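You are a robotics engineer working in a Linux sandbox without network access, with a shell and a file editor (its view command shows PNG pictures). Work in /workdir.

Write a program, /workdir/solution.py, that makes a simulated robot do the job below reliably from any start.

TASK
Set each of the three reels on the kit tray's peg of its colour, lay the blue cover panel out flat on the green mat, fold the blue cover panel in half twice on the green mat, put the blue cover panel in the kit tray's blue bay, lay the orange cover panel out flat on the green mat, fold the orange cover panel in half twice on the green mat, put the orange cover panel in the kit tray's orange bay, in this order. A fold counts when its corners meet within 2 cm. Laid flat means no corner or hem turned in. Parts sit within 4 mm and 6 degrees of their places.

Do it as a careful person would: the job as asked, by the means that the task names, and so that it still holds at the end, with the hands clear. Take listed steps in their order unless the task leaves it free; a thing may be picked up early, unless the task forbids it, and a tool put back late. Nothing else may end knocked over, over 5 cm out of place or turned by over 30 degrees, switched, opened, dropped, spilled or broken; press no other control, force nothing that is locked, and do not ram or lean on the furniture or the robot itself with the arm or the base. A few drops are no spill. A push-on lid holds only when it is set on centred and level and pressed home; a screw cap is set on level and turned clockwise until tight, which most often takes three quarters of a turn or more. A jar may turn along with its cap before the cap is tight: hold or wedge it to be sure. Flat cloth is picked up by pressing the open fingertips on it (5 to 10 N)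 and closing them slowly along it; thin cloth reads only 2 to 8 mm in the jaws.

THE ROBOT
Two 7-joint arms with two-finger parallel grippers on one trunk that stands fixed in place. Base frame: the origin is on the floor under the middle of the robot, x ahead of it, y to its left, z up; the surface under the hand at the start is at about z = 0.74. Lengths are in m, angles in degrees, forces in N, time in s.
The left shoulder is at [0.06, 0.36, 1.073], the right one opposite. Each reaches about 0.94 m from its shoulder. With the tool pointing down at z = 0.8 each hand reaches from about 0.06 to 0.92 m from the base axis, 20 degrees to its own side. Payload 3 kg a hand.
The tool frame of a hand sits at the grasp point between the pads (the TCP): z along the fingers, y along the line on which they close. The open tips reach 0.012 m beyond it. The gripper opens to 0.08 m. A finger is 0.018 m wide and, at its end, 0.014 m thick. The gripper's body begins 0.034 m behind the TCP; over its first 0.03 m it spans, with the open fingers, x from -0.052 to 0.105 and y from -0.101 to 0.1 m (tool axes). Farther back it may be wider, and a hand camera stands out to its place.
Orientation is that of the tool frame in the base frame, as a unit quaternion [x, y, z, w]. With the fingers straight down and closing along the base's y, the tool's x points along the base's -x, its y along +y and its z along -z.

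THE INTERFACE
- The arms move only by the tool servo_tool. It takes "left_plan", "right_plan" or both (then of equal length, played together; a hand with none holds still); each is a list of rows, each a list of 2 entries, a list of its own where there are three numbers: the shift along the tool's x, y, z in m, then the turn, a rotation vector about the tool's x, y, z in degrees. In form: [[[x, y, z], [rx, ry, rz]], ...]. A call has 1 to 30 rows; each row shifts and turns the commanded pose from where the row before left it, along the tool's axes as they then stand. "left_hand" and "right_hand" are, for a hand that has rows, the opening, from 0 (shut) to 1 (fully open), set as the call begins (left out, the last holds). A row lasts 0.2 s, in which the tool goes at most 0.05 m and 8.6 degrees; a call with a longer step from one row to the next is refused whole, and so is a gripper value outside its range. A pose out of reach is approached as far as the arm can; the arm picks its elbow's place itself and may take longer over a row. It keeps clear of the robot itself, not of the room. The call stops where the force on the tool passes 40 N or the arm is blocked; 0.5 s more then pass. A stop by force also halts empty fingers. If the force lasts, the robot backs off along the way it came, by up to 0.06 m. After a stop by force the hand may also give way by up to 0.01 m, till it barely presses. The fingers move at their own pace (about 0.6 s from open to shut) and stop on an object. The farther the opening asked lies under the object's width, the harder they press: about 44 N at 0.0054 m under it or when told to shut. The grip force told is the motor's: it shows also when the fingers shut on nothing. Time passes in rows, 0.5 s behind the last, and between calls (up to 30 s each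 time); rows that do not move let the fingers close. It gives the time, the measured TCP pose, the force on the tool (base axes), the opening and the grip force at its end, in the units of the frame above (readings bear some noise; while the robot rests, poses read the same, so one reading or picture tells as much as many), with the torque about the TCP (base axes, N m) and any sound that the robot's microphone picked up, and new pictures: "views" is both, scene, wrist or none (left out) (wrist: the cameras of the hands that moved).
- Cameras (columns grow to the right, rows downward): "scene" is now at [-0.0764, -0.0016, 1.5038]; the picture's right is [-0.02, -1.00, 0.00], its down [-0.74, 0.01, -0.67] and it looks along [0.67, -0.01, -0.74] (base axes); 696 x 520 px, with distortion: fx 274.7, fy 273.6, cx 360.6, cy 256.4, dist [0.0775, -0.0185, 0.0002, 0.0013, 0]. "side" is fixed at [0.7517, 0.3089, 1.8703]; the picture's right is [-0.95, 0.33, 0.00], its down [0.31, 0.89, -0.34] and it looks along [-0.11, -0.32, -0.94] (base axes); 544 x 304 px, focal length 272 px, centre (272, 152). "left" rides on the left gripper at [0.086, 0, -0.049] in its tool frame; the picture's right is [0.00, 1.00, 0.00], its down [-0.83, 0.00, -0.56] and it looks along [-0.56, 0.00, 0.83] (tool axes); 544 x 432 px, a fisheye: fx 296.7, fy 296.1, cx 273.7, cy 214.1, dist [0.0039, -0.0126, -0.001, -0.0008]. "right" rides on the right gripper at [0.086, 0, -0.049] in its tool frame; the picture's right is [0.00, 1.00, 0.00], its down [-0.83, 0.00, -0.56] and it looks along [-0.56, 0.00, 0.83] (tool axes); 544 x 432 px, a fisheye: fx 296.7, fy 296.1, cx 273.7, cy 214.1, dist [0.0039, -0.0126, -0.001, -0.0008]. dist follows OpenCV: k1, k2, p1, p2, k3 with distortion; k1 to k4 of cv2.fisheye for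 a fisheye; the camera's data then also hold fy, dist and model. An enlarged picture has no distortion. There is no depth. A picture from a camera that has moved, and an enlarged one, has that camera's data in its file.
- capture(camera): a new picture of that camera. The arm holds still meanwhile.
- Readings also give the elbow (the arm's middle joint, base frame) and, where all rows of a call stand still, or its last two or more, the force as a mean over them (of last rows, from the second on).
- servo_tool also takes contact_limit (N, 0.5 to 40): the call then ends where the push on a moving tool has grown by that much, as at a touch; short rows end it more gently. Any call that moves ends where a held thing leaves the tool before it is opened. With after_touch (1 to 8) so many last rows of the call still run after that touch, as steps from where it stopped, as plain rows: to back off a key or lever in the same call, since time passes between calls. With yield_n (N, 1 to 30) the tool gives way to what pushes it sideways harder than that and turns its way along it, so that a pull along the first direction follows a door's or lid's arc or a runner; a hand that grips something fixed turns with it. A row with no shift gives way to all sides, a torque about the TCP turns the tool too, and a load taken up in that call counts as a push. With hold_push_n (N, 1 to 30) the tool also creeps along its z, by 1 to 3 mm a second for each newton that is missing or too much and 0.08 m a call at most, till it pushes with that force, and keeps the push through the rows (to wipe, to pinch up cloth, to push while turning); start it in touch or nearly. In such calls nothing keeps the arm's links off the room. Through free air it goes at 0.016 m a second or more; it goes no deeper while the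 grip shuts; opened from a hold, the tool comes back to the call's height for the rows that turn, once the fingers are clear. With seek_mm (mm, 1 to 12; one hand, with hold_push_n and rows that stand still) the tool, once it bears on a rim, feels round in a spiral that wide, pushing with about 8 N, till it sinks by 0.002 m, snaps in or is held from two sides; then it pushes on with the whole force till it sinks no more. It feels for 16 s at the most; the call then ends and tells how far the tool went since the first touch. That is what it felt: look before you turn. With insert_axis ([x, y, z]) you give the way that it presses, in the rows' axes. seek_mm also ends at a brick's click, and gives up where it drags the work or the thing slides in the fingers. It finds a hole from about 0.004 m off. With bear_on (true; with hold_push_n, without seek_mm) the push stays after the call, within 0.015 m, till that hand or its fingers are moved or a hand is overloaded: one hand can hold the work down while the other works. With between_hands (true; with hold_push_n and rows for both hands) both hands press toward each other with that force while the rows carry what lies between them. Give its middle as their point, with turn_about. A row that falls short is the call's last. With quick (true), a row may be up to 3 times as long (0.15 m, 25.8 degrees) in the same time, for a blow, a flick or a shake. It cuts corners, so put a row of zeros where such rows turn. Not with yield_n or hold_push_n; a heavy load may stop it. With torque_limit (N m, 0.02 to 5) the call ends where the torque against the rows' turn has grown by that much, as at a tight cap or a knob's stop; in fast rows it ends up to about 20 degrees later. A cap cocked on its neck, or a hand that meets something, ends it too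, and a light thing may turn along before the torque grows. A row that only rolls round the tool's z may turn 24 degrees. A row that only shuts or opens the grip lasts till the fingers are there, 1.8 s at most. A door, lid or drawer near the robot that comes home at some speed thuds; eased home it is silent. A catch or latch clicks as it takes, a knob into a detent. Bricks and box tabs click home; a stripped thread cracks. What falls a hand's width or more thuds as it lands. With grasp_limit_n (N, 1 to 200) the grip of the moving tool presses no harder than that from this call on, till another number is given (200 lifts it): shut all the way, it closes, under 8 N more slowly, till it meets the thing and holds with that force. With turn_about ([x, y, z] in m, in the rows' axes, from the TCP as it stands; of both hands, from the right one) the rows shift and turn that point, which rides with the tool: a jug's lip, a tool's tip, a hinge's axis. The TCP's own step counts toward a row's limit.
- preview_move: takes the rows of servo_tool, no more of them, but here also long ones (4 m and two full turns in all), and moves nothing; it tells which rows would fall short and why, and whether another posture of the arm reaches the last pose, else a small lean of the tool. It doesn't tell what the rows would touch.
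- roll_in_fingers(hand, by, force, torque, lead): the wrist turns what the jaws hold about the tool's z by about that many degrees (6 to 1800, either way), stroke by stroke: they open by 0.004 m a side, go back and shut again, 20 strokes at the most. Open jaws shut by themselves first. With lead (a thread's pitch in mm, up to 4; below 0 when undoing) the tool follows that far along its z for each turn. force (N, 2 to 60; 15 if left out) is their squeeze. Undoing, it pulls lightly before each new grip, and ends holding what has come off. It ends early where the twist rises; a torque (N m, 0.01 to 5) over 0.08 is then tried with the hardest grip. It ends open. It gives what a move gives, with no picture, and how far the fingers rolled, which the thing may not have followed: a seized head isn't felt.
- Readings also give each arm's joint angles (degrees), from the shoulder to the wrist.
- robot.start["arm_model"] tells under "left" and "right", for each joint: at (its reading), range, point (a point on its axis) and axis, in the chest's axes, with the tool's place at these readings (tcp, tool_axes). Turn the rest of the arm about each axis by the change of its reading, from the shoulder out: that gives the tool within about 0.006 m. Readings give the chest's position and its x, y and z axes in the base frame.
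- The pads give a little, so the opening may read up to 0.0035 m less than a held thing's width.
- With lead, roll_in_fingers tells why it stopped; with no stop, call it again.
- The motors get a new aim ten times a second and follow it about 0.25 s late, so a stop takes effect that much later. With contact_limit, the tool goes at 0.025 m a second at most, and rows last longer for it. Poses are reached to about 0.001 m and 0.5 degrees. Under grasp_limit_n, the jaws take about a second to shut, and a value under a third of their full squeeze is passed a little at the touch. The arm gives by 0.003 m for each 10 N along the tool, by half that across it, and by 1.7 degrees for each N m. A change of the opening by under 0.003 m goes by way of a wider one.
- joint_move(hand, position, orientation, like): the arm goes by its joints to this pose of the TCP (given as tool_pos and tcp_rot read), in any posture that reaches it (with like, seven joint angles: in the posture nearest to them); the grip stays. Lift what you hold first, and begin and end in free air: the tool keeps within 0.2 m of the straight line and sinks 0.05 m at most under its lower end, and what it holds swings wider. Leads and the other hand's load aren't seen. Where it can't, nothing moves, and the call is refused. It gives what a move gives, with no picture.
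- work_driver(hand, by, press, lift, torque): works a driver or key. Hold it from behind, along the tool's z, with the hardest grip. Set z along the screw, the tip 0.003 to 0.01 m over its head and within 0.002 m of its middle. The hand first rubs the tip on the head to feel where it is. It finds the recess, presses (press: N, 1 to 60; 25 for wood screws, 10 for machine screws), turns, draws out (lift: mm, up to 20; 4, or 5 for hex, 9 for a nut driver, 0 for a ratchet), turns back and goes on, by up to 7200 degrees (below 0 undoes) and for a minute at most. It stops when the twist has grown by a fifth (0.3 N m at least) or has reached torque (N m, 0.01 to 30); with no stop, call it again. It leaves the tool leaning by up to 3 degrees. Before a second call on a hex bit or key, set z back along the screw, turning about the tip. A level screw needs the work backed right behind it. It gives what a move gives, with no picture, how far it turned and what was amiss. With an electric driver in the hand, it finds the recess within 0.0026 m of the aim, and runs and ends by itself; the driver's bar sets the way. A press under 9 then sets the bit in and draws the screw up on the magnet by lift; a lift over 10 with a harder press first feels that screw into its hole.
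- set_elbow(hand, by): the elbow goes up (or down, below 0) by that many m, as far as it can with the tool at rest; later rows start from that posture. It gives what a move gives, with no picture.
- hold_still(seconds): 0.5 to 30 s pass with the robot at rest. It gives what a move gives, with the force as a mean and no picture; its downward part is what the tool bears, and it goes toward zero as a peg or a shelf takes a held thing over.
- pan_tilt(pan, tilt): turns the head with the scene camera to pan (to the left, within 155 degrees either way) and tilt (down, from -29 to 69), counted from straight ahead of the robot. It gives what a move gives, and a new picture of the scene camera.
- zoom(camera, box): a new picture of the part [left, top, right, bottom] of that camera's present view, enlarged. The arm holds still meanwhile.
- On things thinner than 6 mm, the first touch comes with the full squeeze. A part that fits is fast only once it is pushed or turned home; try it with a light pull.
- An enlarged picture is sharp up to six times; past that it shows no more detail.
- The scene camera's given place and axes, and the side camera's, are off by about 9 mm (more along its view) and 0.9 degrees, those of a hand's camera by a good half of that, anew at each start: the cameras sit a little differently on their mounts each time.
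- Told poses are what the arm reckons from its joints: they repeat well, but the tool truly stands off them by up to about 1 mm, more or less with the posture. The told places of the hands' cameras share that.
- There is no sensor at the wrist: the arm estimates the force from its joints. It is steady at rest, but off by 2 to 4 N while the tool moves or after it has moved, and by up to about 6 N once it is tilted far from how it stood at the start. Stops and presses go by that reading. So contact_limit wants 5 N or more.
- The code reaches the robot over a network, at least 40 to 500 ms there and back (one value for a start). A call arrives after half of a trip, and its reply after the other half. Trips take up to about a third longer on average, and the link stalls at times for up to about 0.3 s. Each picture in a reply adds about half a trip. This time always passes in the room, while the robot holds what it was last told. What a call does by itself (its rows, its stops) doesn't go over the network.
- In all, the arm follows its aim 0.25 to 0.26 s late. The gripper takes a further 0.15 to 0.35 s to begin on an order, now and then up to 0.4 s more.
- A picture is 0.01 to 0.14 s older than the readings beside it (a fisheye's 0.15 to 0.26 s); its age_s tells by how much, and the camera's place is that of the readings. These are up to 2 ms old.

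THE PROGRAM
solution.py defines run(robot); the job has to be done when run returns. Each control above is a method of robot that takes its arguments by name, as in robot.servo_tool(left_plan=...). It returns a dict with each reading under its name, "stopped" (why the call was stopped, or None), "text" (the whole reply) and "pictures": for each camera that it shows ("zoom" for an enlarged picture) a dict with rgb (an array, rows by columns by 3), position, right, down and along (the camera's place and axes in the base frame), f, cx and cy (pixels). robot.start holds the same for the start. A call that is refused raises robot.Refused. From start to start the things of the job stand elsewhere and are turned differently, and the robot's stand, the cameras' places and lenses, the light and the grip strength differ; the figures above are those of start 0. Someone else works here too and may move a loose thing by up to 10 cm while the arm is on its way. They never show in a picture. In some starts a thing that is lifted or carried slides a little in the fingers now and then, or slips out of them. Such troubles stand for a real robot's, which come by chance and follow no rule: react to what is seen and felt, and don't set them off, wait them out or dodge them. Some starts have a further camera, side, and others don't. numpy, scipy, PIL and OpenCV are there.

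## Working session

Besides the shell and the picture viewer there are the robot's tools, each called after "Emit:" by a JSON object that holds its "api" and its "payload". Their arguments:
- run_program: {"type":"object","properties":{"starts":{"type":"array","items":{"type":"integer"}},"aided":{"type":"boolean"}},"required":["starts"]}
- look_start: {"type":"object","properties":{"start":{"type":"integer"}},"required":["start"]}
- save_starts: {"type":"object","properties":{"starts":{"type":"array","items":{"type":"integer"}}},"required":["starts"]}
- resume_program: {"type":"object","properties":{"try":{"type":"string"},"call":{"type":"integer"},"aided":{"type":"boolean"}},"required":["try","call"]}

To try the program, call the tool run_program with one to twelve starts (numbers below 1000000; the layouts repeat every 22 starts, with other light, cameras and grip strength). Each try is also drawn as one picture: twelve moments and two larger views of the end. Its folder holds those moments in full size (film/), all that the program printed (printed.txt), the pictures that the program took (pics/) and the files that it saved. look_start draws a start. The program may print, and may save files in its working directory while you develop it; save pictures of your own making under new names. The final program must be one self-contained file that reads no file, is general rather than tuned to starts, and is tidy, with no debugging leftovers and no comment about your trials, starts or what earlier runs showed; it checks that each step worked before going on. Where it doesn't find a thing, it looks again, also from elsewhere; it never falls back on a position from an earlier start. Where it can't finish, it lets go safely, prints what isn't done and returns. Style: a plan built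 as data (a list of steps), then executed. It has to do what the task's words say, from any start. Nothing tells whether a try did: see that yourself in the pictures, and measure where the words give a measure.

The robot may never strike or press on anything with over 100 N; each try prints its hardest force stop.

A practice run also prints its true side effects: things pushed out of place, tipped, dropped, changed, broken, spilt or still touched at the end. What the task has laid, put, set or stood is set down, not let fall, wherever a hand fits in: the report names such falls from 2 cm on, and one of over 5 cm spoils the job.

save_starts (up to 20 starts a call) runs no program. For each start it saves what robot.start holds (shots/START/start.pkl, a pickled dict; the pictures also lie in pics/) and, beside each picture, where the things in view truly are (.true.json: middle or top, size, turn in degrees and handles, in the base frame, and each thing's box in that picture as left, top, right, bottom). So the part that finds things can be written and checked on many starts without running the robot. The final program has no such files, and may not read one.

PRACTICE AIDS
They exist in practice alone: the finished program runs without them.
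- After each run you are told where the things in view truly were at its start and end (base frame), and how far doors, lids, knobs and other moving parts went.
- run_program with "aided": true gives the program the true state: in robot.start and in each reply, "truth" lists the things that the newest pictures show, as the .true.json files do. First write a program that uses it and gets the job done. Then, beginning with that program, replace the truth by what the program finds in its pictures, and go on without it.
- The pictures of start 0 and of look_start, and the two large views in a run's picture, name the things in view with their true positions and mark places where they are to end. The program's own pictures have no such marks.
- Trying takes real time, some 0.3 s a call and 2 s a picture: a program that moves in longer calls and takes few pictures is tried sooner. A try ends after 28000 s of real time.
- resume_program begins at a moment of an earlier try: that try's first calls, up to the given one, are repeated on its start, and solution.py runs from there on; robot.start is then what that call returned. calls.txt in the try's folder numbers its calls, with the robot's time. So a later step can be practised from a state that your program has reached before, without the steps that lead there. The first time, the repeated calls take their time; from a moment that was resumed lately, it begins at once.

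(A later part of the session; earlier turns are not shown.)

Emit:
{"api": "run_program", "payload": {"starts": [2,6,16,17,4,7,11,14,18,20,5,12], "aided": true}}

```text
start 2: the program ran to its end; ended at 153 s after 63 calls; force stops 0; side effects: none; picture: runs/084_start2/film.png
truly, at the start (base frame, m): kit tray middle [0.556, -0.322, 0.775], turned 68.0 degrees; orange thread reel middle [0.707, -0.012, 0.765], turned -157.0 degrees; blue thread reel middle [0.518, 0.053, 0.767], turned -137.0 degrees; elastic reel middle [0.524, -0.054, 0.759], turned 80.0 degrees; blue cover panel middle [0.36, 0.404, 0.739], its own corners [[0.219, 0.562, 0.695], [0.236, 0.224, 0.735], [0.516, 0.25, 0.744], [0.473, 0.589, 0.741]], 100% lying open; green mat top [0.44, 0.065, 0.742], turned -90.0 degrees; kit tray's blue bay top [0.663, -0.365, 0.744], turned 68.0 degrees; orange cover panel middle [0.611, 0.384, 0.741], its own corners [[0.788, 0.239, 0.74], [0.721, 0.573, 0.74], [0.443, 0.525, 0.742], [0.511, 0.191, 0.742]], 100% lying open; kit tray's orange bay top [0.449, -0.279, 0.744], turned 68.0 degrees
truly, at the end (base frame, m): kit tray middle [0.556, -0.322, 0.775], turned 68.0 degrees; orange thread reel middle [0.707, -0.012, 0.765], turned -157.0 degrees; blue thread reel middle [0.518, 0.053, 0.767], turned -137.0 degrees; elastic reel middle [0.524, -0.054, 0.759], turned 80.0 degrees; blue cover panel middle [0.36, 0.404, 0.739], its own corners [[0.219, 0.562, 0.695], [0.236, 0.224, 0.735], [0.516, 0.25, 0.744], [0.473, 0.589, 0.741]], 100% lying open; green mat top [0.44, 0.065, 0.742], turned -90.0 degrees; kit tray's blue bay top [0.663, -0.365, 0.744], turned 68.0 degrees; orange cover panel middle [0.611, 0.384,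 0.741], its own corners [[0.788, 0.239, 0.74], [0.721, 0.573, 0.74], [0.443, 0.525, 0.742], [0.511, 0.191, 0.742]], 100% lying open; kit tray's orange bay top [0.449, -0.279, 0.744], turned 68.0 degrees

start 6: the program ran to its end; ended at 489 s after 263 calls; force stops 2, the hardest at 55 N; side effects: none; picture: runs/084_start6/film.png
truly, at the start (base frame, m): kit tray middle [0.602, -0.413, 0.775], turned -95.0 degrees; orange thread reel middle [0.634, -0.15, 0.765], turned 151.0 degrees; blue thread reel middle [0.659, -0.08, 0.765], turned -173.0 degrees; elastic reel middle [0.727, 0.016, 0.757], turned 134.0 degrees; blue cover panel middle [0.361, 0.309, 0.739], its own corners [[0.219, 0.458, 0.688], [0.246, 0.123, 0.738], [0.524, 0.163, 0.74], [0.465, 0.499, 0.741]], 100% lying open; green mat top [0.44, -0.035, 0.742], turned -90.0 degrees; kit tray's blue bay top [0.487, -0.403, 0.744], turned -95.0 degrees; orange cover panel middle [0.625, 0.292, 0.741], its own corners [[0.743, 0.096, 0.74], [0.793, 0.433, 0.74], [0.515, 0.482, 0.741], [0.466, 0.145, 0.742]], 100% lying open; kit tray's orange bay top [0.717, -0.423, 0.744], turned -95.0 degrees
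truly, at the end (base frame, m): kit tray middle [0.601, -0.413, 0.775], turned -95.0 degrees; orange thread reel middle [0.594, -0.492, 0.791], turned 160.0 degrees; blue thread reel middle [0.607, -0.336, 0.791], turned -113.0 degrees; elastic reel middle [0.727, 0.016, 0.757], turned 134.0 degrees; blue cover panel middle [0.435, -0.042, 0.744], its own corners [[0.293, 0.127, 0.742], [0.304, -0.206, 0.742], [0.572, -0.2, 0.742], [0.551, 0.135, 0.744]], 95% lying open; green mat top [0.44, -0.035, 0.742], turned -90.0 degrees; kit tray's blue bay top [0.486, -0.403, 0.744], turned -95.0 degrees; orange cover panel middle [0.629, 0.226, 0.742], its own corners [[0.711, 0.036, 0.764], [0.807, 0.349, 0.74], [0.534, 0.421, 0.741], [0.513, 0.112, 0.743]], 97% lying open; kit tray's orange bay top [0.716, -0.424, 0.744], turned -95.0 degrees
truly, parts that move: top grey cabinet drawer slides from 0 (shut) to 315 (open) mm: 0 at the start, 0 to 0 on the way, 0 at the end; second grey cabinet drawer slides from 0 (shut) to 315 (open) mm: 0 at the start, 0 to 0 on the way, 0 at the end
set reel 1 of 3 on its peg: a move was stopped in row 8 (right hand): the held thing left the tool; the commanded pose is now the measured one
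set reel 2 of 3 on its peg: a move was stopped in row 10 (right hand): the held thing left the tool; the commanded pose is now the measured one
set reel 2 of 3 on its peg: the right hand fell short of [ 6.79000e-01 -7.40000e-02  7.94000e-01  2.04805e+02  5.40000e+01
  0.00000e+00]
set reel 2 of 3 on its peg: the right hand fell short of [ 6.79000e-01 -7.40000e-02  7.94000e-01  2.04805e+02  5.40000e+01
  0.00000e+00]
set reel 3 of 3 on its peg: the right hand fell short of [ 6.79000e-01 -7.40000e-02  7.94000e-01  2.04805e+02  5.40000e+01
  0.00000e+00]
set reel 3 of 3 on its peg: the right hand fell short of [ 6.79000e-01 -7.40000e-02  7.94000e-01  2.04805e+02  5.40000e+01
  0.00000e+00]
blue: a move was stopped in row 9 (right hand): the force on the tool passed its limit at 55 N (the readings are from after the stop); the commanded pose is now the measured one
blue: the blue panel does not come onto the mat

start 16: the program ran to its end; ended at 278 s after 159 calls; force stops 0; side effects: none; picture: runs/084_start16/film.png
truly, at the start (base frame, m): kit tray middle [0.586, -0.357, 0.775], turned -98.0 degrees; orange thread reel middle [0.76, -0.068, 0.765], turned 114.0 degrees; blue thread reel middle [0.618, -0.146, 0.767], turned -35.0 degrees; elastic reel middle [0.561, 0.019, 0.759], turned -138.0 degrees; blue cover panel middle [0.42, 0.382, 0.74], its own corners [[0.272, 0.552, 0.722], [0.284, 0.211, 0.736], [0.565, 0.217, 0.74], [0.548, 0.558, 0.741]], 100% lying open; green mat top [0.49, 0.015, 0.742], turned -90.0 degrees; kit tray's blue bay top [0.472, -0.34, 0.744], turned -98.0 degrees; orange cover panel middle [0.637, 0.272, 0.741], its own corners [[0.771, 0.086, 0.74], [0.792, 0.427, 0.74], [0.511, 0.452, 0.742], [0.491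, 0.112, 0.742]], 100% lying open; kit tray's orange bay top [0.7, -0.374, 0.744], turned -98.0 degrees
truly, at the end (base frame, m): kit tray middle [0.586, -0.357, 0.775], turned -98.0 degrees; orange thread reel middle [0.575, -0.435, 0.791], turned 113.0 degrees; blue thread reel middle [0.597, -0.28, 0.791], turned -34.0 degrees; elastic reel middle [0.586, -0.356, 0.783], turned -154.0 degrees; blue cover panel middle [0.484, 0.018, 0.743], its own corners [[0.348, 0.202, 0.742], [0.334, -0.139, 0.742], [0.602, -0.143, 0.753], [0.627, 0.181, 0.742]], 100% lying open; green mat top [0.49, 0.015, 0.742], turned -90.0 degrees; kit tray's blue bay top [0.472, -0.34, 0.744], turned -98.0 degrees; orange cover panel middle [0.682, 0.29, 0.741], its own corners [[0.801, 0.093, 0.74], [0.847, 0.432, 0.74], [0.569, 0.477, 0.741], [0.588, 0.184, 0.744]], 100% lying open; kit tray's orange bay top [0.7, -0.374, 0.744], turned -98.0 degrees
truly, parts that move: top grey cabinet drawer slides from 0 (shut) to 315 (open) mm: 0 at the start, 0 to 0 on the way, 0 at the end; second grey cabinet drawer slides from 0 (shut) to 315 (open) mm: 0 at the start, 0 to 0 on the way, 0 at the end
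set reel 2 of 3 on its peg: a move was stopped in row 7 (right hand): the held thing left the tool; the commanded pose is now the measured one
blue: the fingers did not get hold of the cloth

start 17: the program ran to its end; ended at 204 s after 134 calls; force stops 0; side effects: none; picture: runs/084_start17/film.png
truly, at the start (base frame, m): kit tray middle [0.625, -0.348, 0.775], turned 113.0 degrees; orange thread reel middle [0.471, -0.077, 0.767], turned -53.0 degrees; blue thread reel middle [0.546, 0.022, 0.767], turned -169.0 degrees; elastic reel middle [0.592, -0.112, 0.759], turned -14.0 degrees; blue cover panel middle [0.406, 0.358, 0.739], its own corners [[0.272, 0.517, 0.691], [0.283, 0.178, 0.731], [0.561, 0.203, 0.744], [0.521, 0.542, 0.742]], 99% lying open; green mat top [0.49, 0.015, 0.742], turned -90.0 degrees; kit tray's blue bay top [0.731, -0.304, 0.744], turned 113.0 degrees; orange cover panel middle [0.642, 0.355, 0.741], its own corners [[0.763, 0.161, 0.74], [0.807, 0.499, 0.74], [0.529, 0.543, 0.742], [0.485, 0.205, 0.743]], 100% lying open; kit tray's orange bay top [0.518, -0.393, 0.744], turned 113.0 degrees
truly, at the end (base frame, m): kit tray middle [0.625, -0.348, 0.775], turned 113.0 degrees; orange thread reel middle [0.595, -0.276, 0.791], turned -50.0 degrees; blue thread reel middle [0.655, -0.421, 0.791], turned -170.0 degrees; elastic reel middle [0.625, -0.349, 0.783], turned -17.0 degrees; blue cover panel middle [0.481, 0.01, 0.743], its own corners [[0.333, 0.185, 0.742], [0.341, -0.156, 0.742], [0.615, -0.155, 0.742], [0.613, 0.183, 0.743]], 100% lying open; green mat top [0.49, 0.015, 0.742], turned -90.0 degrees; kit tray's blue bay top [0.731, -0.304, 0.744], turned 113.0 degrees; orange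 cover panel middle [0.687, 0.288, 0.741], its own corners [[0.785, 0.081, 0.74], [0.866, 0.413, 0.74], [0.593, 0.486, 0.741], [0.541, 0.171, 0.743]], 100% lying open; kit tray's orange bay top [0.518, -0.393, 0.744], turned 113.0 degrees

start 4: the program ran to its end; ended at 452 s after 281 calls; force stops 0; side effects: none; picture: runs/084_start4/film.png
truly, at the start (base frame, m): kit tray middle [0.611, -0.382, 0.775], turned 113.0 degrees; orange thread reel middle [0.543, -0.133, 0.767], turned -99.0 degrees; blue thread reel middle [0.846, 0.064, 0.765], turned -121.0 degrees; elastic reel middle [0.831, -0.036, 0.757], turned 49.0 degrees; blue cover panel middle [0.405, 0.334, 0.739], its own corners [[0.269, 0.498, 0.696], [0.283, 0.159, 0.721], [0.555, 0.174, 0.742], [0.525, 0.514, 0.742]], 99% lying open; green mat top [0.49, 0.015, 0.742], turned -90.0 degrees; kit tray's blue bay top [0.717, -0.337, 0.744], turned 113.0 degrees; orange cover panel middle [0.693, 0.365, 0.741], its own corners [[0.784, 0.154, 0.74], [0.878, 0.482, 0.74], [0.609, 0.567, 0.741], [0.516, 0.24, 0.741]], 100% lying open; kit tray's orange bay top [0.504, -0.427, 0.744], turned 113.0 degrees
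truly, at the end (base frame, m): kit tray middle [0.611, -0.382, 0.775], turned 113.0 degrees; orange thread reel middle [0.58, -0.31, 0.791], turned -102.0 degrees; blue thread reel middle [0.64, -0.454, 0.791], turned -127.0 degrees; elastic reel middle [0.61, -0.382, 0.783], turned 49.0 degrees; blue cover panel middle [0.425, -0.015, 0.744], its own corners [[0.273, 0.095, 0.683], [0.379, -0.059, 0.749], [0.574, -0.152, 0.752], [0.504, 0.172, 0.743]], 78% lying open; green mat top [0.49, 0.015, 0.742], turned -90.0 degrees; kit tray's blue bay top [0.717, -0.337, 0.744], turned 113.0 degrees; orange cover panel middle [0.673, 0.274, 0.741], its own corners [[0.77, 0.066, 0.74], [0.852, 0.398, 0.74], [0.58, 0.473, 0.741], [0.569, 0.178, 0.743]], 100% lying open; kit tray's orange bay top [0.504, -0.427, 0.744], turned 113.0 degrees
blue: the blue panel does not come onto the mat
blue: the blue panel does not come onto the mat

start 7: the program ran to its end; ended at 309 s after 160 calls; force stops 12, the hardest at 40 N; side effects: none; picture: runs/084_start7/film.png
truly, at the start (base frame, m): kit tray middle [0.491, -0.407, 0.775], turned 106.0 degrees; orange thread reel middle [0.509, -0.159, 0.767], turned 70.0 degrees; blue thread reel middle [0.547, -0.031, 0.767], turned -47.0 degrees; elastic reel middle [0.657, -0.113, 0.757], turned 174.0 degrees; blue cover panel middle [0.362, 0.304, 0.74], its own corners [[0.224, 0.468, 0.702], [0.232, 0.128, 0.732], [0.512, 0.144, 0.743], [0.482, 0.484, 0.741]], 100% lying open; green mat top [0.44, -0.035, 0.742], turned -90.0 degrees; kit tray's blue bay top [0.602, -0.376, 0.744], turned 106.0 degrees; orange cover panel middle [0.615, 0.27, 0.741], its own corners [[0.791, 0.124, 0.74],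 [0.726, 0.459, 0.74], [0.448, 0.412, 0.742], [0.513, 0.078, 0.742]], 100% lying open; kit tray's orange bay top [0.38, -0.438, 0.744], turned 106.0 degrees
truly, at the end (base frame, m): kit tray middle [0.488, -0.408, 0.775], turned 105.0 degrees; orange thread reel middle [0.468, -0.333, 0.791], turned 76.0 degrees; blue thread reel middle [0.509, -0.483, 0.791], turned -50.0 degrees; elastic reel middle [0.488, -0.407, 0.783], turned 167.0 degrees; blue cover panel middle [0.426, -0.044, 0.743], its own corners [[0.266, 0.119, 0.742], [0.297, -0.218, 0.742], [0.575, -0.201, 0.742], [0.548, 0.135, 0.744]], 100% lying open; green mat top [0.44, -0.035, 0.742], turned -90.0 degrees; kit tray's blue bay top [0.6, -0.378, 0.744], turned 105.0 degrees; orange cover panel middle [0.63, 0.239, 0.741], its own corners [[0.737, 0.038, 0.74], [0.801, 0.374, 0.74], [0.525, 0.431, 0.742], [0.506, 0.098, 0.745]], 100% lying open; kit tray's orange bay top [0.377, -0.438, 0.744], turned 105.0 degrees
truly, parts that move: top grey cabinet drawer slides from 0 (shut) to 315 (open) mm: 0 at the start, 0 to 0 on the way, 0 at the end; second grey cabinet drawer slides from 0 (shut) to 315 (open) mm: 0 at the start, 0 to 0 on the way, 0 at the end
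prep: the fingertips do not come to rest on the cloth
prep: the fingertips do not come to rest on the cloth

start 11: the program ran to its end; ended at 286 s after 178 calls; force stops 0; side effects: none; picture: runs/084_start11/film.png
truly, at the start (base frame, m): kit tray middle [0.582, -0.393, 0.775], turned -100.0 degrees; orange thread reel middle [0.435, -0.108, 0.767], turned -1.0 degrees; blue thread reel middle [0.738, -0.027, 0.765], turned -67.0 degrees; elastic reel middle [0.585, -0.076, 0.759], turned -107.0 degrees; blue cover panel middle [0.424, 0.368, 0.74], its own corners [[0.282, 0.547, 0.737], [0.279, 0.206, 0.731], [0.558, 0.194, 0.743], [0.562, 0.535, 0.741]], 100% lying open; green mat top [0.49, 0.015, 0.742], turned -90.0 degrees; kit tray's blue bay top [0.468, -0.373, 0.744], turned -100.0 degrees; orange cover panel middle [0.666, 0.338, 0.741], its own corners [[0.862, 0.22, 0.741], [0.748, 0.541, 0.74], [0.48, 0.454, 0.742], [0.595, 0.133, 0.742]], 100% lying open; kit tray's orange bay top [0.696, -0.413, 0.744], turned -100.0 degrees
truly, at the end (base frame, m): kit tray middle [0.582, -0.393, 0.775], turned -100.0 degrees; orange thread reel middle [0.568, -0.471, 0.791], turned 2.0 degrees; blue thread reel middle [0.746, -0.005, 0.758], turned -32.0 degrees; elastic reel middle [0.582, -0.394, 0.783], turned -103.0 degrees; blue cover panel middle [0.481, 0.009, 0.743], its own corners [[0.338, 0.187, 0.742], [0.337, -0.154, 0.742], [0.603, -0.154, 0.752], [0.618, 0.177, 0.743]], 100% lying open; green mat top [0.49, 0.015, 0.742], turned -90.0 degrees; kit tray's blue bay top [0.468, -0.373, 0.744], turned -100.0 degrees; orange cover panel middle [0.685, 0.291, 0.741], its own corners [[0.807, 0.097, 0.741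], [0.848, 0.436, 0.74], [0.569, 0.476, 0.741], [0.593, 0.182, 0.744]], 100% lying open; kit tray's orange bay top [0.696, -0.413, 0.744], turned -100.0 degrees
truly, parts that move: top grey cabinet drawer slides from 0 (shut) to 315 (open) mm: 0 at the start, 0 to 0 on the way, 0 at the end; second grey cabinet drawer slides from 0 (shut) to 315 (open) mm: 0 at the start, 0 to 0 on the way, 0 at the end
set reel 3 of 3 on its peg: a move was stopped in row 11 (right hand): the held thing left the tool; the commanded pose is now the measured one
set reel 3 of 3 on its peg: the hand met something on its way to the blue reel
set reel 3 of 3 on its peg: the hand met something on its way to the blue reel
blue: the fingers did not get hold of the cloth

start 14: the program ran to its end; ended at 615 s after 316 calls; force stops 0; side effects: none; picture: runs/084_start14/film.png
truly, at the start (base frame, m): kit tray middle [0.602, -0.393, 0.775], turned 93.0 degrees; orange thread reel middle [0.777, -0.067, 0.765], turned -29.0 degrees; blue thread reel middle [0.713, -0.091, 0.765], turned 73.0 degrees; elastic reel middle [0.508, -0.112, 0.759], turned -9.0 degrees; blue cover panel middle [0.42, 0.364, 0.74], its own corners [[0.278, 0.543, 0.733], [0.278, 0.202, 0.725], [0.555, 0.191, 0.744], [0.558, 0.532, 0.742]], 100% lying open; green mat top [0.49, 0.015, 0.742], turned -90.0 degrees; kit tray's blue bay top [0.717, -0.387, 0.744], turned 93.0 degrees; orange cover panel middle [0.695, 0.357, 0.741], its own corners [[0.871, 0.211, 0.74], [0.806, 0.545, 0.74], [0.528, 0.499, 0.743], [0.593, 0.166, 0.742]], 100% lying open; kit tray's orange bay top [0.487, -0.398, 0.744], turned 93.0 degrees
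truly, at the end (base frame, m): kit tray middle [0.592, -0.392, 0.775], turned 93.0 degrees; orange thread reel middle [0.777, -0.067, 0.765], turned -29.0 degrees; blue thread reel middle [0.596, -0.469, 0.791], turned 114.0 degrees; elastic reel middle [0.591, -0.392, 0.783], turned 163.0 degrees; blue cover panel middle [0.481, 0.01, 0.743], its own corners [[0.334, 0.184, 0.742], [0.368, -0.103, 0.757], [0.612, -0.158, 0.742], [0.613, 0.18, 0.743]], 99% lying open; green mat top [0.49, 0.015, 0.742], turned -90.0 degrees; kit tray's blue bay top [0.707, -0.387, 0.744], turned 93.0 degrees; orange cover panel middle [0.69, 0.295, 0.742], its own corners [[0.8, 0.095, 0.74], [0.859, 0.432, 0.74], [0.581, 0.483, 0.741], [0.586, 0.17, 0.743]], 99% lying open; kit tray's orange bay top [0.476, -0.398, 0.744], turned 93.0 degrees
truly, parts that move: top grey cabinet drawer slides from 0 (shut) to 315 (open) mm: 0 at the start, 0 to 0 on the way, 0 at the end; second grey cabinet drawer slides from 0 (shut) to 315 (open) mm: 0 at the start, 0 to 0 on the way, 0 at the end
set reel 1 of 3 on its peg: a move was stopped in row 8 (right hand): the held thing left the tool; the commanded pose is now the measured one
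set reel 1 of 3 on its peg: the hand met something on its way to the black reel
set reel 1 of 3 on its peg: a move was stopped in row 8 (right hand): the held thing left the tool; the commanded pose is now the measured one
set reel 2 of 3 on its peg: a move was stopped in row 13 (right hand): the held thing left the tool; the commanded pose is now the measured one
blue: the blue panel does not come onto the mat
blue: the blue panel does not come onto the mat

start 18: the program ran to its end; ended at 317 s after 195 calls; force stops 0; side effects: none; picture: runs/084_start18/film.png
truly, at the start (base frame, m): kit tray middle [0.573, -0.461, 0.775], turned 93.0 degrees; orange thread reel middle [0.721, -0.237, 0.765], turned -95.0 degrees; blue thread reel middle [0.789, -0.08, 0.765], turned 156.0 degrees; elastic reel middle [0.707, -0.064, 0.757], turned -94.0 degrees; blue cover panel middle [0.401, 0.231, 0.738], its own corners [[0.272, 0.398, 0.693], [0.281, 0.058, 0.713], [0.547, 0.068, 0.742], [0.524, 0.409, 0.741]], 98% lying open; green mat top [0.49, -0.085, 0.742], turned -90.0 degrees; kit tray's blue bay top [0.688, -0.454, 0.744], turned 93.0 degrees; orange cover panel middle [0.664, 0.266, 0.741], its own corners [[0.789, 0.074, 0.74], [0.827, 0.413, 0.74], [0.548, 0.452, 0.741], [0.51, 0.113, 0.743]], 100% lying open; kit tray's orange bay top [0.458, -0.467, 0.744], turned 93.0 degrees
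truly, at the end (base frame, m): kit tray middle [0.573, -0.461, 0.775], turned 93.0 degrees; orange thread reel middle [0.569, -0.382, 0.791], turned -101.0 degrees; blue thread reel middle [0.578, -0.539, 0.791], turned 154.0 degrees; elastic reel middle [0.573, -0.461, 0.783], turned 5.0 degrees; blue cover panel middle [0.477, -0.092, 0.743], its own corners [[0.318, 0.072, 0.742], [0.358, -0.249, 0.742], [0.616, -0.239, 0.757], [0.598, 0.088, 0.742]], 100% lying open; green mat top [0.49, -0.085, 0.742], turned -90.0 degrees; kit tray's blue bay top [0.688, -0.454, 0.744], turned 93.0 degrees; orange cover panel middle [0.672, 0.184, 0.741], its own corners [[0.785, -0.017, 0.74], [0.842, 0.32, 0.74], [0.566, 0.375, 0.741], [0.576, 0.081, 0.744]], 100% lying open; kit tray's orange bay top [0.458, -0.467, 0.744], turned 93.0 degrees
blue: the fingers did not get hold of the cloth

start 20: the program ran to its end; ended at 330 s after 194 calls; force stops 0; side effects: none; picture: runs/084_start20/film.png
truly, at the start (base frame, m): kit tray middle [0.696, -0.395, 0.775], turned 117.0 degrees; orange thread reel middle [0.836, -0.127, 0.765], turned 139.0 degrees; blue thread reel middle [0.882, 0.098, 0.765], turned 132.0 degrees; elastic reel middle [0.647, -0.013, 0.759], turned -49.0 degrees; blue cover panel middle [0.505, 0.322, 0.739], its own corners [[0.377, 0.501, 0.711], [0.387, 0.162, 0.699], [0.638, 0.148, 0.742], [0.643, 0.489, 0.742]], 99% lying open; green mat top [0.59, 0.015, 0.742], turned -90.0 degrees; kit tray's blue bay top [0.799, -0.343, 0.744], turned 117.0 degrees; orange cover panel middle [0.8, 0.329, 0.741], its own corners [[0.999, 0.216, 0.74], [0.878, 0.534, 0.74], [0.612, 0.441, 0.742], [0.733, 0.122, 0.742]],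 100% lying open; kit tray's orange bay top [0.593, -0.447, 0.744], turned 117.0 degrees
truly, at the end (base frame, m): kit tray middle [0.696, -0.395, 0.775], turned 117.0 degrees; orange thread reel middle [0.661, -0.326, 0.791], turned -26.0 degrees; blue thread reel middle [0.731, -0.466, 0.791], turned 132.0 degrees; elastic reel middle [0.696, -0.396, 0.783], turned -47.0 degrees; blue cover panel middle [0.584, 0.01, 0.743], its own corners [[0.437, 0.186, 0.742], [0.444, -0.156, 0.742], [0.715, -0.156, 0.742], [0.716, 0.181, 0.744]], 100% lying open; green mat top [0.59, 0.015, 0.742], turned -90.0 degrees; kit tray's blue bay top [0.799, -0.343, 0.744], turned 117.0 degrees; orange cover panel middle [0.793, 0.291, 0.742], its own corners [[0.902, 0.091, 0.74], [0.963, 0.427, 0.74], [0.686, 0.48, 0.741], [0.683, 0.173, 0.743]], 98% lying open; kit tray's orange bay top [0.593, -0.448, 0.744], turned 117.0 degrees
truly, parts that move: top grey cabinet drawer slides from 0 (shut) to 315 (open) mm: 0 at the start, 0 to 0 on the way, 0 at the end; second grey cabinet drawer slides from 0 (shut) to 315 (open) mm: 0 at the start, 0 to 0 on the way, 0 at the end
set reel 2 of 3 on its peg: a move was stopped in row 9 (right hand): the held thing left the tool; the commanded pose is now the measured one
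set reel 3 of 3 on its peg: a move was stopped in row 13 (right hand): the held thing left the tool; the commanded pose is now the measured one

start 5: the program ran to its end; ended at 300 s after 191 calls; force stops 1, the hardest at 40 N; side effects: none; picture: runs/084_start5/film.png
truly, at the start (base frame, m): kit tray middle [0.591, -0.384, 0.775], turned 96.0 degrees; orange thread reel middle [0.84, -0.034, 0.765], turned -39.0 degrees; blue thread reel middle [0.811, -0.141, 0.765], turned -64.0 degrees; elastic reel middle [0.573, -0.107, 0.759], turned 40.0 degrees; blue cover panel middle [0.472, 0.314, 0.74], its own corners [[0.322, 0.482, 0.723], [0.337, 0.142, 0.737], [0.618, 0.15, 0.744], [0.598, 0.491, 0.741]], 100% lying open; green mat top [0.54, -0.035, 0.742], turned -90.0 degrees; kit tray's blue bay top [0.706, -0.372, 0.744], turned 96.0 degrees; orange cover panel middle [0.741, 0.312, 0.741], its own corners [[0.843, 0.107, 0.74], [0.92, 0.439, 0.74], [0.647, 0.51, 0.741], [0.57, 0.178, 0.741]], 100% lying open; kit tray's orange bay top [0.476, -0.396, 0.744], turned 96.0 degrees
truly, at the end (base frame, m): kit tray middle [0.591, -0.384, 0.775], turned 96.0 degrees; orange thread reel middle [0.583, -0.308, 0.791], turned -39.0 degrees; blue thread reel middle [0.6, -0.463, 0.791], turned -60.0 degrees; elastic reel middle [0.592, -0.385, 0.783], turned 35.0 degrees; blue cover panel middle [0.534, -0.036, 0.743], its own corners [[0.387, 0.14, 0.742], [0.395, -0.198, 0.742], [0.66, -0.199, 0.742], [0.667, 0.133, 0.742]], 100% lying open; green mat top [0.54, -0.035, 0.742], turned -90.0 degrees; kit tray's blue bay top [0.706, -0.373, 0.744], turned 96.0 degrees; orange cover panel middle [0.727, 0.225, 0.741],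 its own corners [[0.827, 0.018, 0.74], [0.905, 0.35, 0.74], [0.632, 0.422, 0.741], [0.625, 0.136, 0.742]], 100% lying open; kit tray's orange bay top [0.476, -0.396, 0.744], turned 96.0 degrees
blue: the fingers did not get hold of the cloth

start 12: the program ran to its end; ended at 456 s after 284 calls; force stops 1, the hardest at 40 N; side effects: none; picture: runs/084_start12/film.png
truly, at the start (base frame, m): kit tray middle [0.639, -0.469, 0.775], turned -97.0 degrees; orange thread reel middle [0.749, -0.094, 0.765], turned 39.0 degrees; blue thread reel middle [0.598, -0.12, 0.767], turned 58.0 degrees; elastic reel middle [0.492, -0.195, 0.759], turned -102.0 degrees; blue cover panel middle [0.434, 0.261, 0.741], its own corners [[0.291, 0.44, 0.74], [0.288, 0.098, 0.738], [0.569, 0.088, 0.743], [0.572, 0.429, 0.74]], 100% lying open; green mat top [0.49, -0.085, 0.742], turned -90.0 degrees; kit tray's blue bay top [0.524, -0.455, 0.744], turned -97.0 degrees; orange cover panel middle [0.663, 0.282, 0.741], its own corners [[0.784, 0.087, 0.74], [0.828, 0.425, 0.74], [0.55, 0.47, 0.741], [0.506, 0.132, 0.741]], 100% lying open; kit tray's orange bay top [0.753, -0.483, 0.744], turned -97.0 degrees
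truly, at the end (base frame, m): kit tray middle [0.639, -0.469, 0.775], turned -97.0 degrees; orange thread reel middle [0.629, -0.548, 0.791], turned 41.0 degrees; blue thread reel middle [0.649, -0.393, 0.791], turned 57.0 degrees; elastic reel middle [0.639, -0.47, 0.783], turned -100.0 degrees; blue cover panel middle [0.485, 0.017, 0.743], its own corners [[0.342, 0.196, 0.74], [0.348, -0.145, 0.742], [0.614, -0.149, 0.742], [0.574, 0.13, 0.749]], 96% lying open; green mat top [0.49, -0.085, 0.742], turned -90.0 degrees; kit tray's blue bay top [0.524, -0.455, 0.744], turned -97.0 degrees; orange cover panel middle [0.682, 0.185, 0.742], its own corners [[0.778, -0.021, 0.74], [0.858, 0.311, 0.74], [0.585, 0.382, 0.741], [0.587, 0.056, 0.746]], 96% lying open; kit tray's orange bay top [0.753, -0.483, 0.744], turned -97.0 degrees
truly, parts that move: top grey cabinet drawer slides from 0 (shut) to 315 (open) mm: 0 at the start, 0 to 0 on the way, 0 at the end
blue: the blue panel does not come onto the mat
blue: the blue panel does not come onto the mat
```

```bash
cd /workdir; for f in $(ls -v runs/084_start*/trace.txt); do echo "== $f"; awk '/lifted/{print last; print pin; want=1} /\] see/{if(want){print; want=0} last=$0} /\] pinch /{pin=$0} />> |TROUBLE|STOP/{if($0!~/_reel/)print} /== blue/{print last}' $f | sed -E 's/^\[[0-9]+ t[0-9]+ w[0-9]+\] //; s/ size [0-9,]+//; s/ diag [0-9,]+//; s/F open//' | cut -c1-150; done; cat /tmp/flat.txt | sed 's/_start/\//' | paste - - - 
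```

```text
== runs/084_start2/trace.txt
>> -- -0.027 ('left', 'right') 1 0
>> start [-77, 54, 83, 157, -90, 39, -10] [-39, 28, 68, 148, -73, 19, 0] 11.6
>> shut [-54, 60, 64, 168, -137, 54, 37] [-9, 40, 57, 150, -120, 37, 60] 16.7
>> up [-47, 27, 65, 161, -98, 13, 20] [-20, 34, 59, 148, -87, 20, 26] 18.8
>> up2 [47, 11, -20, 144, -138, -20, 77] [-31, 30, 70, 150, -72, 21, 11] 21.7
>> the left hand fell short of [  0.402   0.251   1.044 -90.    -13.     10.   ]
>> trouble [39, 7, -18, 137, -154, -33, 89] [-36, 29, 83, 141, -41, 31, -13] 24.2
>> -- -0.027 ['left'] 1 0
>> start [24, 0, 12, 161, 57, 6, -112] [12, -14, 1, 120, 0, 74, -58] 36.8
>> shut [125, 31, -51, 158, 155, 17, -165] [12, -14, 1, 120, 0, 74, -58] 42.1
>> up [97, 9, -39, 160, 97, 8, -127] [12, -14, 1, 120, 0, 74, -58] 43.7
>> up2 [86, -5, -40, 169, 38, 4, -83] [12, -14, 1, 120, 0, 74, -58] 45.0
>> aside [42, -32, -30, 150, 0, 64, -72] [12, -14, 1, 120, 0, 74, -58] 47.8
>> -- -0.027 ('left', 'right') 0.75 0
>> start [-73, 35, 81, 158, -80, 23, -12] [-40, 28, 68, 148, -73, 19, 0] 57.9
>> shut [-46, 49, 64, 166, -136, 45, 48] [-9, 40, 57, 150, -121, 37, 60] 63.0
>> up [-55, 38, 71, 162, -99, 23, 16] [-20, 34, 59, 148, -88, 19, 26] 64.6
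>> up2 [49, 11, -23, 144, -137, -20, 76] [-31, 30, 70, 150, -71, 21, 10] 68.1
>> the left hand fell short of [  0.402   0.251   1.044 -90.    -13.     10.   ]
>> trouble [39, 7, -18, 137, -154, -33, 90] [-36, 26, 82, 142, -38, 30, -15] 70.7
>> -- -0.027 ('left', 'right') 1 -3
>> start [-78, 54, 81, 158, -90, 36, -12] [-39, 28, 66, 148, -74, 15, 1] 86.1
>> shut [-57, 62, 62, 168, -142, 52, 36] [-11, 41, 58, 150, -125, 37, 62] 91.1
>> up [-52, 34, 67, 161, -103, 17, 20] [-20, 33, 57, 148, -92, 16, 29] 93.1
>> up2 [23, 10, 0, 146, -134, -18, 70] [-31, 29, 68, 150, -74, 16, 12] 95.5
>> the left hand fell short of [  0.402   0.252   1.044 -90.    -16.     10.   ]
>> trouble [10, 6, 9, 137, -154, -33, 86] [-37, 27, 82, 143, -38, 26, -15] 98.2
>> -- -0.06 ('left', 'right') 1 0
>> start [-69, 54, 82, 154, -90, 41, -5] [-45, 24, 68, 152, -70, 14, -5] 113.9
>> shut [-44, 60, 66, 164, -132, 55, 42] [-14, 37, 57, 154, -125, 35, 62] 119.0
>> up [-55, 57, 74, 159, -102, 42, 16] [-22, 28, 56, 152, -87, 14, 24] 120.6
>> up2 [-61, 55, 83, 159, -90, 43, 8] [-37, 24, 72, 154, -67, 16, 5] 121.7
>> aside [-93, 71, 116, 147, -43, 82, -33] [-25, 27, 82, 117, -13, 54, -27] 126.2
>> -- -0.08 ('left', 'right') 1 0
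>> start [-65, 54, 82, 153, -91, 41, -1] [-49, 21, 69, 154, -67, 12, -9] 141.1
>> shut [-40, 60, 66, 162, -131, 55, 44] [-17, 36, 58, 156, -127, 35, 63] 146.2
>> up [-50, 57, 74, 157, -101, 43, 19] [-23, 24, 54, 154, -88, 10, 24] 147.8
>> up2 [-56, 56, 82, 156, -90, 44, 10] [-40, 20, 72, 158, -64, 11, 1] 148.9
>> aside [-93, 72, 115, 147, -44, 82, -33] [-26, 30, 84, 117, -18, 55, -24] 153.4
== runs/084_start4/trace.txt
>> VARIANT {'spot': (0.029, 0.029), 'diag': 45, 'jaws2': 0.042}
see blue @-92,373 yaw 4.1 area 0.914 |  0.99 -220,534,-45 -207,195,-22 64,210,-2 36,550,0 top2
pinch l:30,241,11 y-131 r0.47 F5 w1.7
see blue @-4,316 yaw -3.5 area 0.824 |  0.86 -167,429,-2 -122,191,1 88,151,0 114,453,0 top27
see blue @-12,-6 yaw 1.3 area 0.763 |  0.77 -218,80,-59 -111,-74,7 84,-167,10 14,157,1 top25
see orange @308,367 yaw -12.3 area 0.993 |  1.0 415,167,-2 478,502,-2 203,562,-1 141,226,-2 top0
pinch l:176,251,11 y-57 r0.61 F6 w2.0
see orange @211,258 yaw -19.6 area 0.959 |  1.0 280,51,-2 362,383,-2 90,458,-1 79,163,1 top16
== runs/084_start5/trace.txt
>> VARIANT {'spot': (0.029, 0.029), 'diag': 45, 'jaws2': 0.042}
pinch TROUBLE the fingers did not get hold of the cloth l:49,241,11 y-132 r0.55 F6 w0.0
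lift_corner TROUBLE the fingers did not get hold of the cloth l:49,241,11 y-132 r0.55 F6 w0.0
see blue @-55,367 yaw 2.5 area 0.972 |  1.0 -206,528,-3 -186,193,-2 87,204,5 75,536,-1 top9
pinch l:62,236,11 y-132 r0.57 F6 w1.9
see blue @25,301 yaw 4.9 area 0.893 |  0.94 -130,443,-2 -101,177,4 144,143,0 152,451,-1 top20
STOP slide row 24 (left hand): the force on the tool passed its limit at 40 N (t l:-14,-101,12 y-89 r0.68 F1 w80.0
see blue @-13,5 yaw -0.8 area 0.984 |  1.0 -155,175,0 -147,-163,0 118,-164,0 126,168,2 top8
see orange @307,367 yaw -11.4 area 0.990 |  1.0 414,169,-2 473,505,-2 196,560,-1 139,225,-2 top0
pinch l:176,250,12 y-56 r0.67 F6 w1.9
see orange @200,287 yaw -28.0 area 0.957 |  1.0 285,53,-2 363,385,-2 90,457,-1 83,171,0 top15
== runs/084_start6/trace.txt
>> VARIANT {}
STOP recover row 1 (right hand): the force on the tool changed by as much as was a r:230,-21,24 y60 r0.68 F1 w34.2
STOP recover row 1 (right hand): the force on the tool changed by as much as was a r:231,-16,30 y60 r0.68 F2 w34.1
STOP lift_corner row 9 (right hand): the force on the tool passed its limit at 55 N (t r:56,176,20 y99 r0.66 F2 w1.8
lift_corner TROUBLE a move was stopped in row 9 (right hand): the force on the tool passed its limit at 55 N (the readings are from after the stop); t
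STOP slide row 5 (left hand): the force on the tool passed its limit at 40 N (th l:-3,-57,14 y-81 r0.59 F1 w80.0
see blue @-47,90 yaw 14.5 area 0.782 |  0.82 -141,191,0 -126,-103,0 130,-37,0 34,281,0 top48
see orange @302,370 yaw -9.7 area 0.987 |  1.0 418,174,-2 466,512,-2 188,560,-1 140,222,-2 top0
pinch l:179,238,12 y-100 r0.58 F8 w2.2
see orange @219,262 yaw -18.1 area 0.916 |  0.97 272,70,22 368,383,-2 95,455,-1 74,146,1 top22
== runs/084_start7/trace.txt
>> VARIANT {}
STOP sink row 7 (left hand): the force on the tool passed its limit at 40 N (th l:-84,474,11 y-87 r0.31 F1 w80.0
STOP sink row 7 (left hand): the force on the tool passed its limit at 40 N (th l:-84,473,12 y-86 r0.31 F1 w80.0
STOP sink row 7 (left hand): the force on the tool passed its limit at 40 N (th l:-83,473,11 y-87 r0.31 F0 w80.0
STOP sink row 7 (left hand): the force on the tool passed its limit at 40 N (th l:-84,473,12 y-87 r0.31 F-0 w80.0
STOP sink row 7 (left hand): the force on the tool passed its limit at 40 N (th l:-84,473,11 y-87 r0.31 F3 w80.0
STOP sink row 7 (left hand): the force on the tool passed its limit at 40 N (th l:-84,473,11 y-87 r0.31 F5 w80.0
press TROUBLE the fingertips do not come to rest on the cloth l:-84,473,11 y-87 r0.31 F5 w80.0
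slide TROUBLE the fingertips do not come to rest on the cloth l:-84,473,11 y-87 r0.31 F5 w80.0
STOP sink row 7 (left hand): the force on the tool passed its limit at 40 N (th l:-85,475,11 y-87 r0.31 F5 w80.0
STOP sink row 7 (left hand): the force on the tool passed its limit at 40 N (th l:-85,473,12 y-86 r0.31 F2 w80.0
STOP sink row 7 (left hand): the force on the tool passed its limit at 40 N (th l:-85,474,11 y-86 r0.31 F1 w80.0
STOP sink row 4 (left hand): the force on the tool passed its limit at 40 N (th l:-84,473,12 y-86 r0.31 F2 w80.0
STOP sink row 7 (left hand): the force on the tool passed its limit at 40 N (th l:-84,474,11 y-86 r0.31 F6 w80.0
STOP sink row 7 (left hand): the force on the tool passed its limit at 40 N (th l:-85,473,11 y-86 r0.31 F3 w80.0
press TROUBLE the fingertips do not come to rest on the cloth l:-85,473,11 y-86 r0.31 F3 w80.0
slide TROUBLE the fingertips do not come to rest on the cloth l:-85,473,11 y-86 r0.31 F3 w80.0
see blue @-18,-6 yaw 3.7 area 0.993 |  1.0 -174,153,0 -143,-184,0 135,-167,0 108,169,1 top4
see orange @291,380 yaw -7.0 area 0.992 |  1.0 416,191,-2 448,531,-2 168,564,0 136,225,-2 top0
pinch l:174,242,11 y-97 r0.58 F8 w1.8
see orange @208,274 yaw -14.6 area 0.950 |  1.0 297,72,-2 361,408,-2 85,465,0 66,132,3 top12
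== runs/084_start11/trace.txt
>> VARIANT {'spot': (0.029, 0.029), 'diag': 45, 'jaws2': 0.042}
pinch TROUBLE the fingers did not get hold of the cloth l:39,243,11 y-137 r0.48 F6 w0.0
lift_corner TROUBLE the fingers did not get hold of the cloth l:39,243,11 y-137 r0.48 F6 w0.0
see blue @-56,371 yaw 0.2 area 0.958 |  1.0 -195,544,-2 -194,202,-2 78,203,3 87,535,-1 top8
pinch l:49,234,11 y-135 r0.49 F8 w1.7
see blue @18,291 yaw 1.4 area 0.970 |  1.0 -117,467,-2 -124,126,0 125,147,0 164,452,0 top22
see blue @-14,-1 yaw -1.2 area 0.996 |  1.0 -151,172,0 -152,-169,0 114,-169,10 129,162,2 top10
see orange @293,385 yaw -4.7 area 0.989 |  1.0 424,201,-1 445,541,-2 164,566,-1 144,225,-2 top0
pinch l:176,255,12 y-50 r0.61 F4 w1.7
see orange @227,278 yaw -12.9 area 0.952 |  1.0 318,82,-1 359,421,-2 80,461,-1 104,167,2 top17
== runs/084_start12/trace.txt
>> VARIANT {}
see blue @-63,390 yaw -2.0 area 1.003 |  1.0 -201,564,-2 -203,222,-4 79,212,-2 81,554,-1 top0
pinch r:42,234,11 y88 r0.69 F6 w1.5
see blue @18,310 yaw -4.2 area 0.919 |  0.94 -127,477,-2 -116,166,0 83,147,0 155,466,-1 top23
STOP slide row 5 (right hand): the force on the tool passed its limit at 40 N (t r:11,96,13 y87 r0.58 F1 w80.2
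see blue @-8,12 yaw -6.1 area 0.970 |  1.0 -149,176,0 -122,-114,15 123,-170,0 131,166,2 top19
see orange @299,376 yaw -9.1 area 0.989 |  1.0 418,184,-2 461,523,-2 182,566,-1 139,227,-2 top0
pinch l:179,241,11 y-99 r0.64 F3 w1.5
see orange @219,268 yaw -18.4 area 0.890 |  0.96 288,65,-2 368,397,-2 95,468,-1 97,142,4 top22
== runs/084_start14/trace.txt
>> VARIANT {}
see blue @-77,387 yaw -1.4 area 0.948 |  1.0 -212,566,-9 -211,225,-21 63,212,-2 68,554,-1 top0
pinch l:25,232,12 y-91 r0.47 F7 w1.8
see blue @3,314 yaw -4.0 area 0.944 |  0.98 -139,483,-2 -135,166,0 72,154,1 143,469,0 top18
see blue @-9,109 yaw -0.2 area 0.978 |  1.0 -155,276,-2 -143,-57,0 122,-61,0 127,277,-1 top11
see orange @291,383 yaw -5.2 area 0.991 |  1.0 422,200,-2 441,541,-2 160,564,-1 141,225,-2 top1
pinch l:180,241,11 y-95 r0.62 F7 w1.8
see orange @225,287 yaw -18.1 area 0.933 |  0.99 310,82,-2 369,419,-2 91,470,-1 96,157,1 top21
== runs/084_start16/trace.txt
>> VARIANT {'spot': (0.029, 0.029), 'diag': 45, 'jaws2': 0.042}
pinch TROUBLE the fingers did not get hold of the cloth l:44,234,11 y-133 r0.49 F8 w0.0
lift_corner TROUBLE the fingers did not get hold of the cloth l:44,234,11 y-133 r0.49 F8 w0.0
see blue @-56,359 yaw 2.6 area 0.950 |  1.0 -206,525,-4 -186,186,-2 80,196,3 76,527,-1 top10
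pinch l:52,228,11 y-133 r0.50 F8 w1.9
see blue @6,282 yaw 6.5 area 0.956 |  0.99 -147,445,-2 -122,106,0 121,166,0 135,453,-1 top17
see blue @-10,10 yaw -3.1 area 0.994 |  1.0 -142,187,0 -156,-154,0 112,-158,11 138,166,2 top11
see orange @292,383 yaw -6.0 area 0.995 |  1.0 421,196,-2 446,537,-2 165,565,-1 141,225,-2 top0
pinch l:173,253,11 y-51 r0.61 F5 w1.9
see orange @224,277 yaw -14.0 area 0.958 |  1.0 311,78,-2 357,417,-2 79,462,-1 98,169,2 top17
== runs/084_start17/trace.txt
>> VARIANT {}
see blue @-92,368 yaw 5.3 area 0.932 |  1.0 -219,525,-50 -208,186,-11 70,210,-2 32,549,-1 top2
pinch l:30,226,12 y-85 r0.48 F8 w2.0
see blue @4,290 yaw 6.3 area 0.935 |  0.95 -156,449,-2 -115,110,0 86,141,0 126,467,0 top22
see blue @-15,-1 yaw 0.1 area 0.999 |  1.0 -157,171,0 -149,-170,0 125,-169,0 123,168,2 top4
see orange @299,372 yaw -8.7 area 0.991 |  1.0 419,181,-2 460,520,-2 181,561,-1 140,223,-2 top0
pinch l:179,237,11 y-99 r0.62 F5 w2.0
see orange @208,276 yaw -18.9 area 0.972 |  1.0 295,67,-2 376,399,-2 103,472,-1 51,157,1 top12
== runs/084_start18/trace.txt
>> VARIANT {'spot': (0.029, 0.029), 'diag': 45, 'jaws2': 0.042}
pinch TROUBLE the fingers did not get hold of the cloth r:17,237,11 y47 r0.68 F5 w0.0
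lift_corner TROUBLE the fingers did not get hold of the cloth r:17,237,11 y47 r0.68 F5 w0.0
see blue @-86,364 yaw 3.2 area 0.981 |  0.97 -213,530,-38 -208,191,-19 53,202,-1 47,536,-1 top4
pinch r:22,233,11 y48 r0.68 F6 w1.9
see blue @-4,293 yaw -1.0 area 0.957 |  0.98 -148,458,-2 -142,139,0 102,143,0 134,450,-1 top22
see blue @-17,1 yaw 2.9 area 0.994 |  1.0 -172,158,0 -132,-163,0 126,-153,15 108,174,2 top15
see orange @290,378 yaw -8.0 area 0.994 |  1.0 412,187,-2 449,527,-2 170,565,-1 133,226,-2 top0
pinch l:166,252,11 y-53 r0.63 F7 w1.9
see orange @214,270 yaw -16.4 area 0.956 |  1.0 295,69,-2 352,406,-2 76,461,-1 86,167,2 top16
== runs/084_start20/trace.txt
>> VARIANT {}
see blue @-88,384 yaw -0.6 area 1.001 |  1.0 -212,564,-30 -204,224,-42 48,210,-2 54,551,-1 top1
pinch l:9,231,11 y-91 r0.55 F8 w2.0
see blue @-17,314 yaw -4.9 area 0.942 |  0.97 -157,483,-2 -157,159,0 46,152,0 125,466,0 top20
see blue @-11,-1 yaw -0.5 area 0.996 |  1.0 -153,171,0 -146,-171,0 125,-171,0 127,166,2 top4
see orange @289,385 yaw -3.7 area 0.990 |  1.0 423,203,-2 437,544,-2 156,563,-1 142,222,-2 top0
pinch l:180,240,11 y-93 r0.72 F4 w1.7
see orange @232,280 yaw -17.5 area 0.929 |  0.98 312,76,-2 373,412,-2 96,465,-1 93,158,1 top21
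081/1 blue [283. 341. 282. 342.] 1.007	081/10 blue [281. 342. 283. 340.] 0.999	081/12 blue [282. 343. 283. 344.] 1.009
081/13 blue [281. 344. 282. 344.] 1.006	081/14 blue [282. 342. 283. 342.] 1.006	081/17 blue [282. 343. 283. 343.] 1.007
081/2 blue [278. 339. 284. 340.] 0.997	081/20 blue [282. 342. 283. 343.] 1.007	081/20 blue [282. 341. 283. 341.] 1.004
081/4 blue [283. 343. 283. 342.] 1.006	081/4 blue [283. 336. 284. 304.] 0.947	081/5 blue [282. 342. 282. 343.] 1.004
081/7 blue [282. 342. 283. 342.] 1.006	081/7 blue [283. 309. 284. 344.] 0.960	081/8 blue [282. 343. 283. 343.] 1.004
083/0 blue [284. 342. 283. 343.] 1.008	083/0 orange [279. 340. 282. 338.] 0.993	083/1 blue [283. 343. 282. 342.] 1.008
083/1 orange [281. 341. 280. 341.] 1.000	083/11 blue [280. 344. 284. 343.] 1.006	083/11 orange [281. 341. 281. 340.] 0.996
083/15 blue [280. 339. 283. 340.] 0.995	083/15 orange [281. 341. 281. 341.] 0.999	083/16 blue [276. 342. 283. 344.] 0.995
083/16 orange [282. 342. 280. 342.] 1.002	083/18 blue [282. 343. 284. 343.] 1.008	083/19 blue [267. 337. 283. 341.] 0.977
083/19 orange [278. 341. 281. 341.] 0.997	083/2 blue [281. 343. 282. 343.] 1.006	083/2 orange [282. 342. 281. 341.] 1.002
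083/3 blue [282. 343. 283. 343.] 1.006	083/3 orange [281. 341. 281. 342.] 1.002	083/3 orange [282. 337. 281. 307.] 0.943
083/4 blue [282. 343. 282. 341.] 1.004	083/4 orange [278. 342. 281. 329.] 0.989	083/9 blue [282. 343. 284. 342.] 1.006
083/9 orange [277. 341. 281. 329.] 0.994		
```

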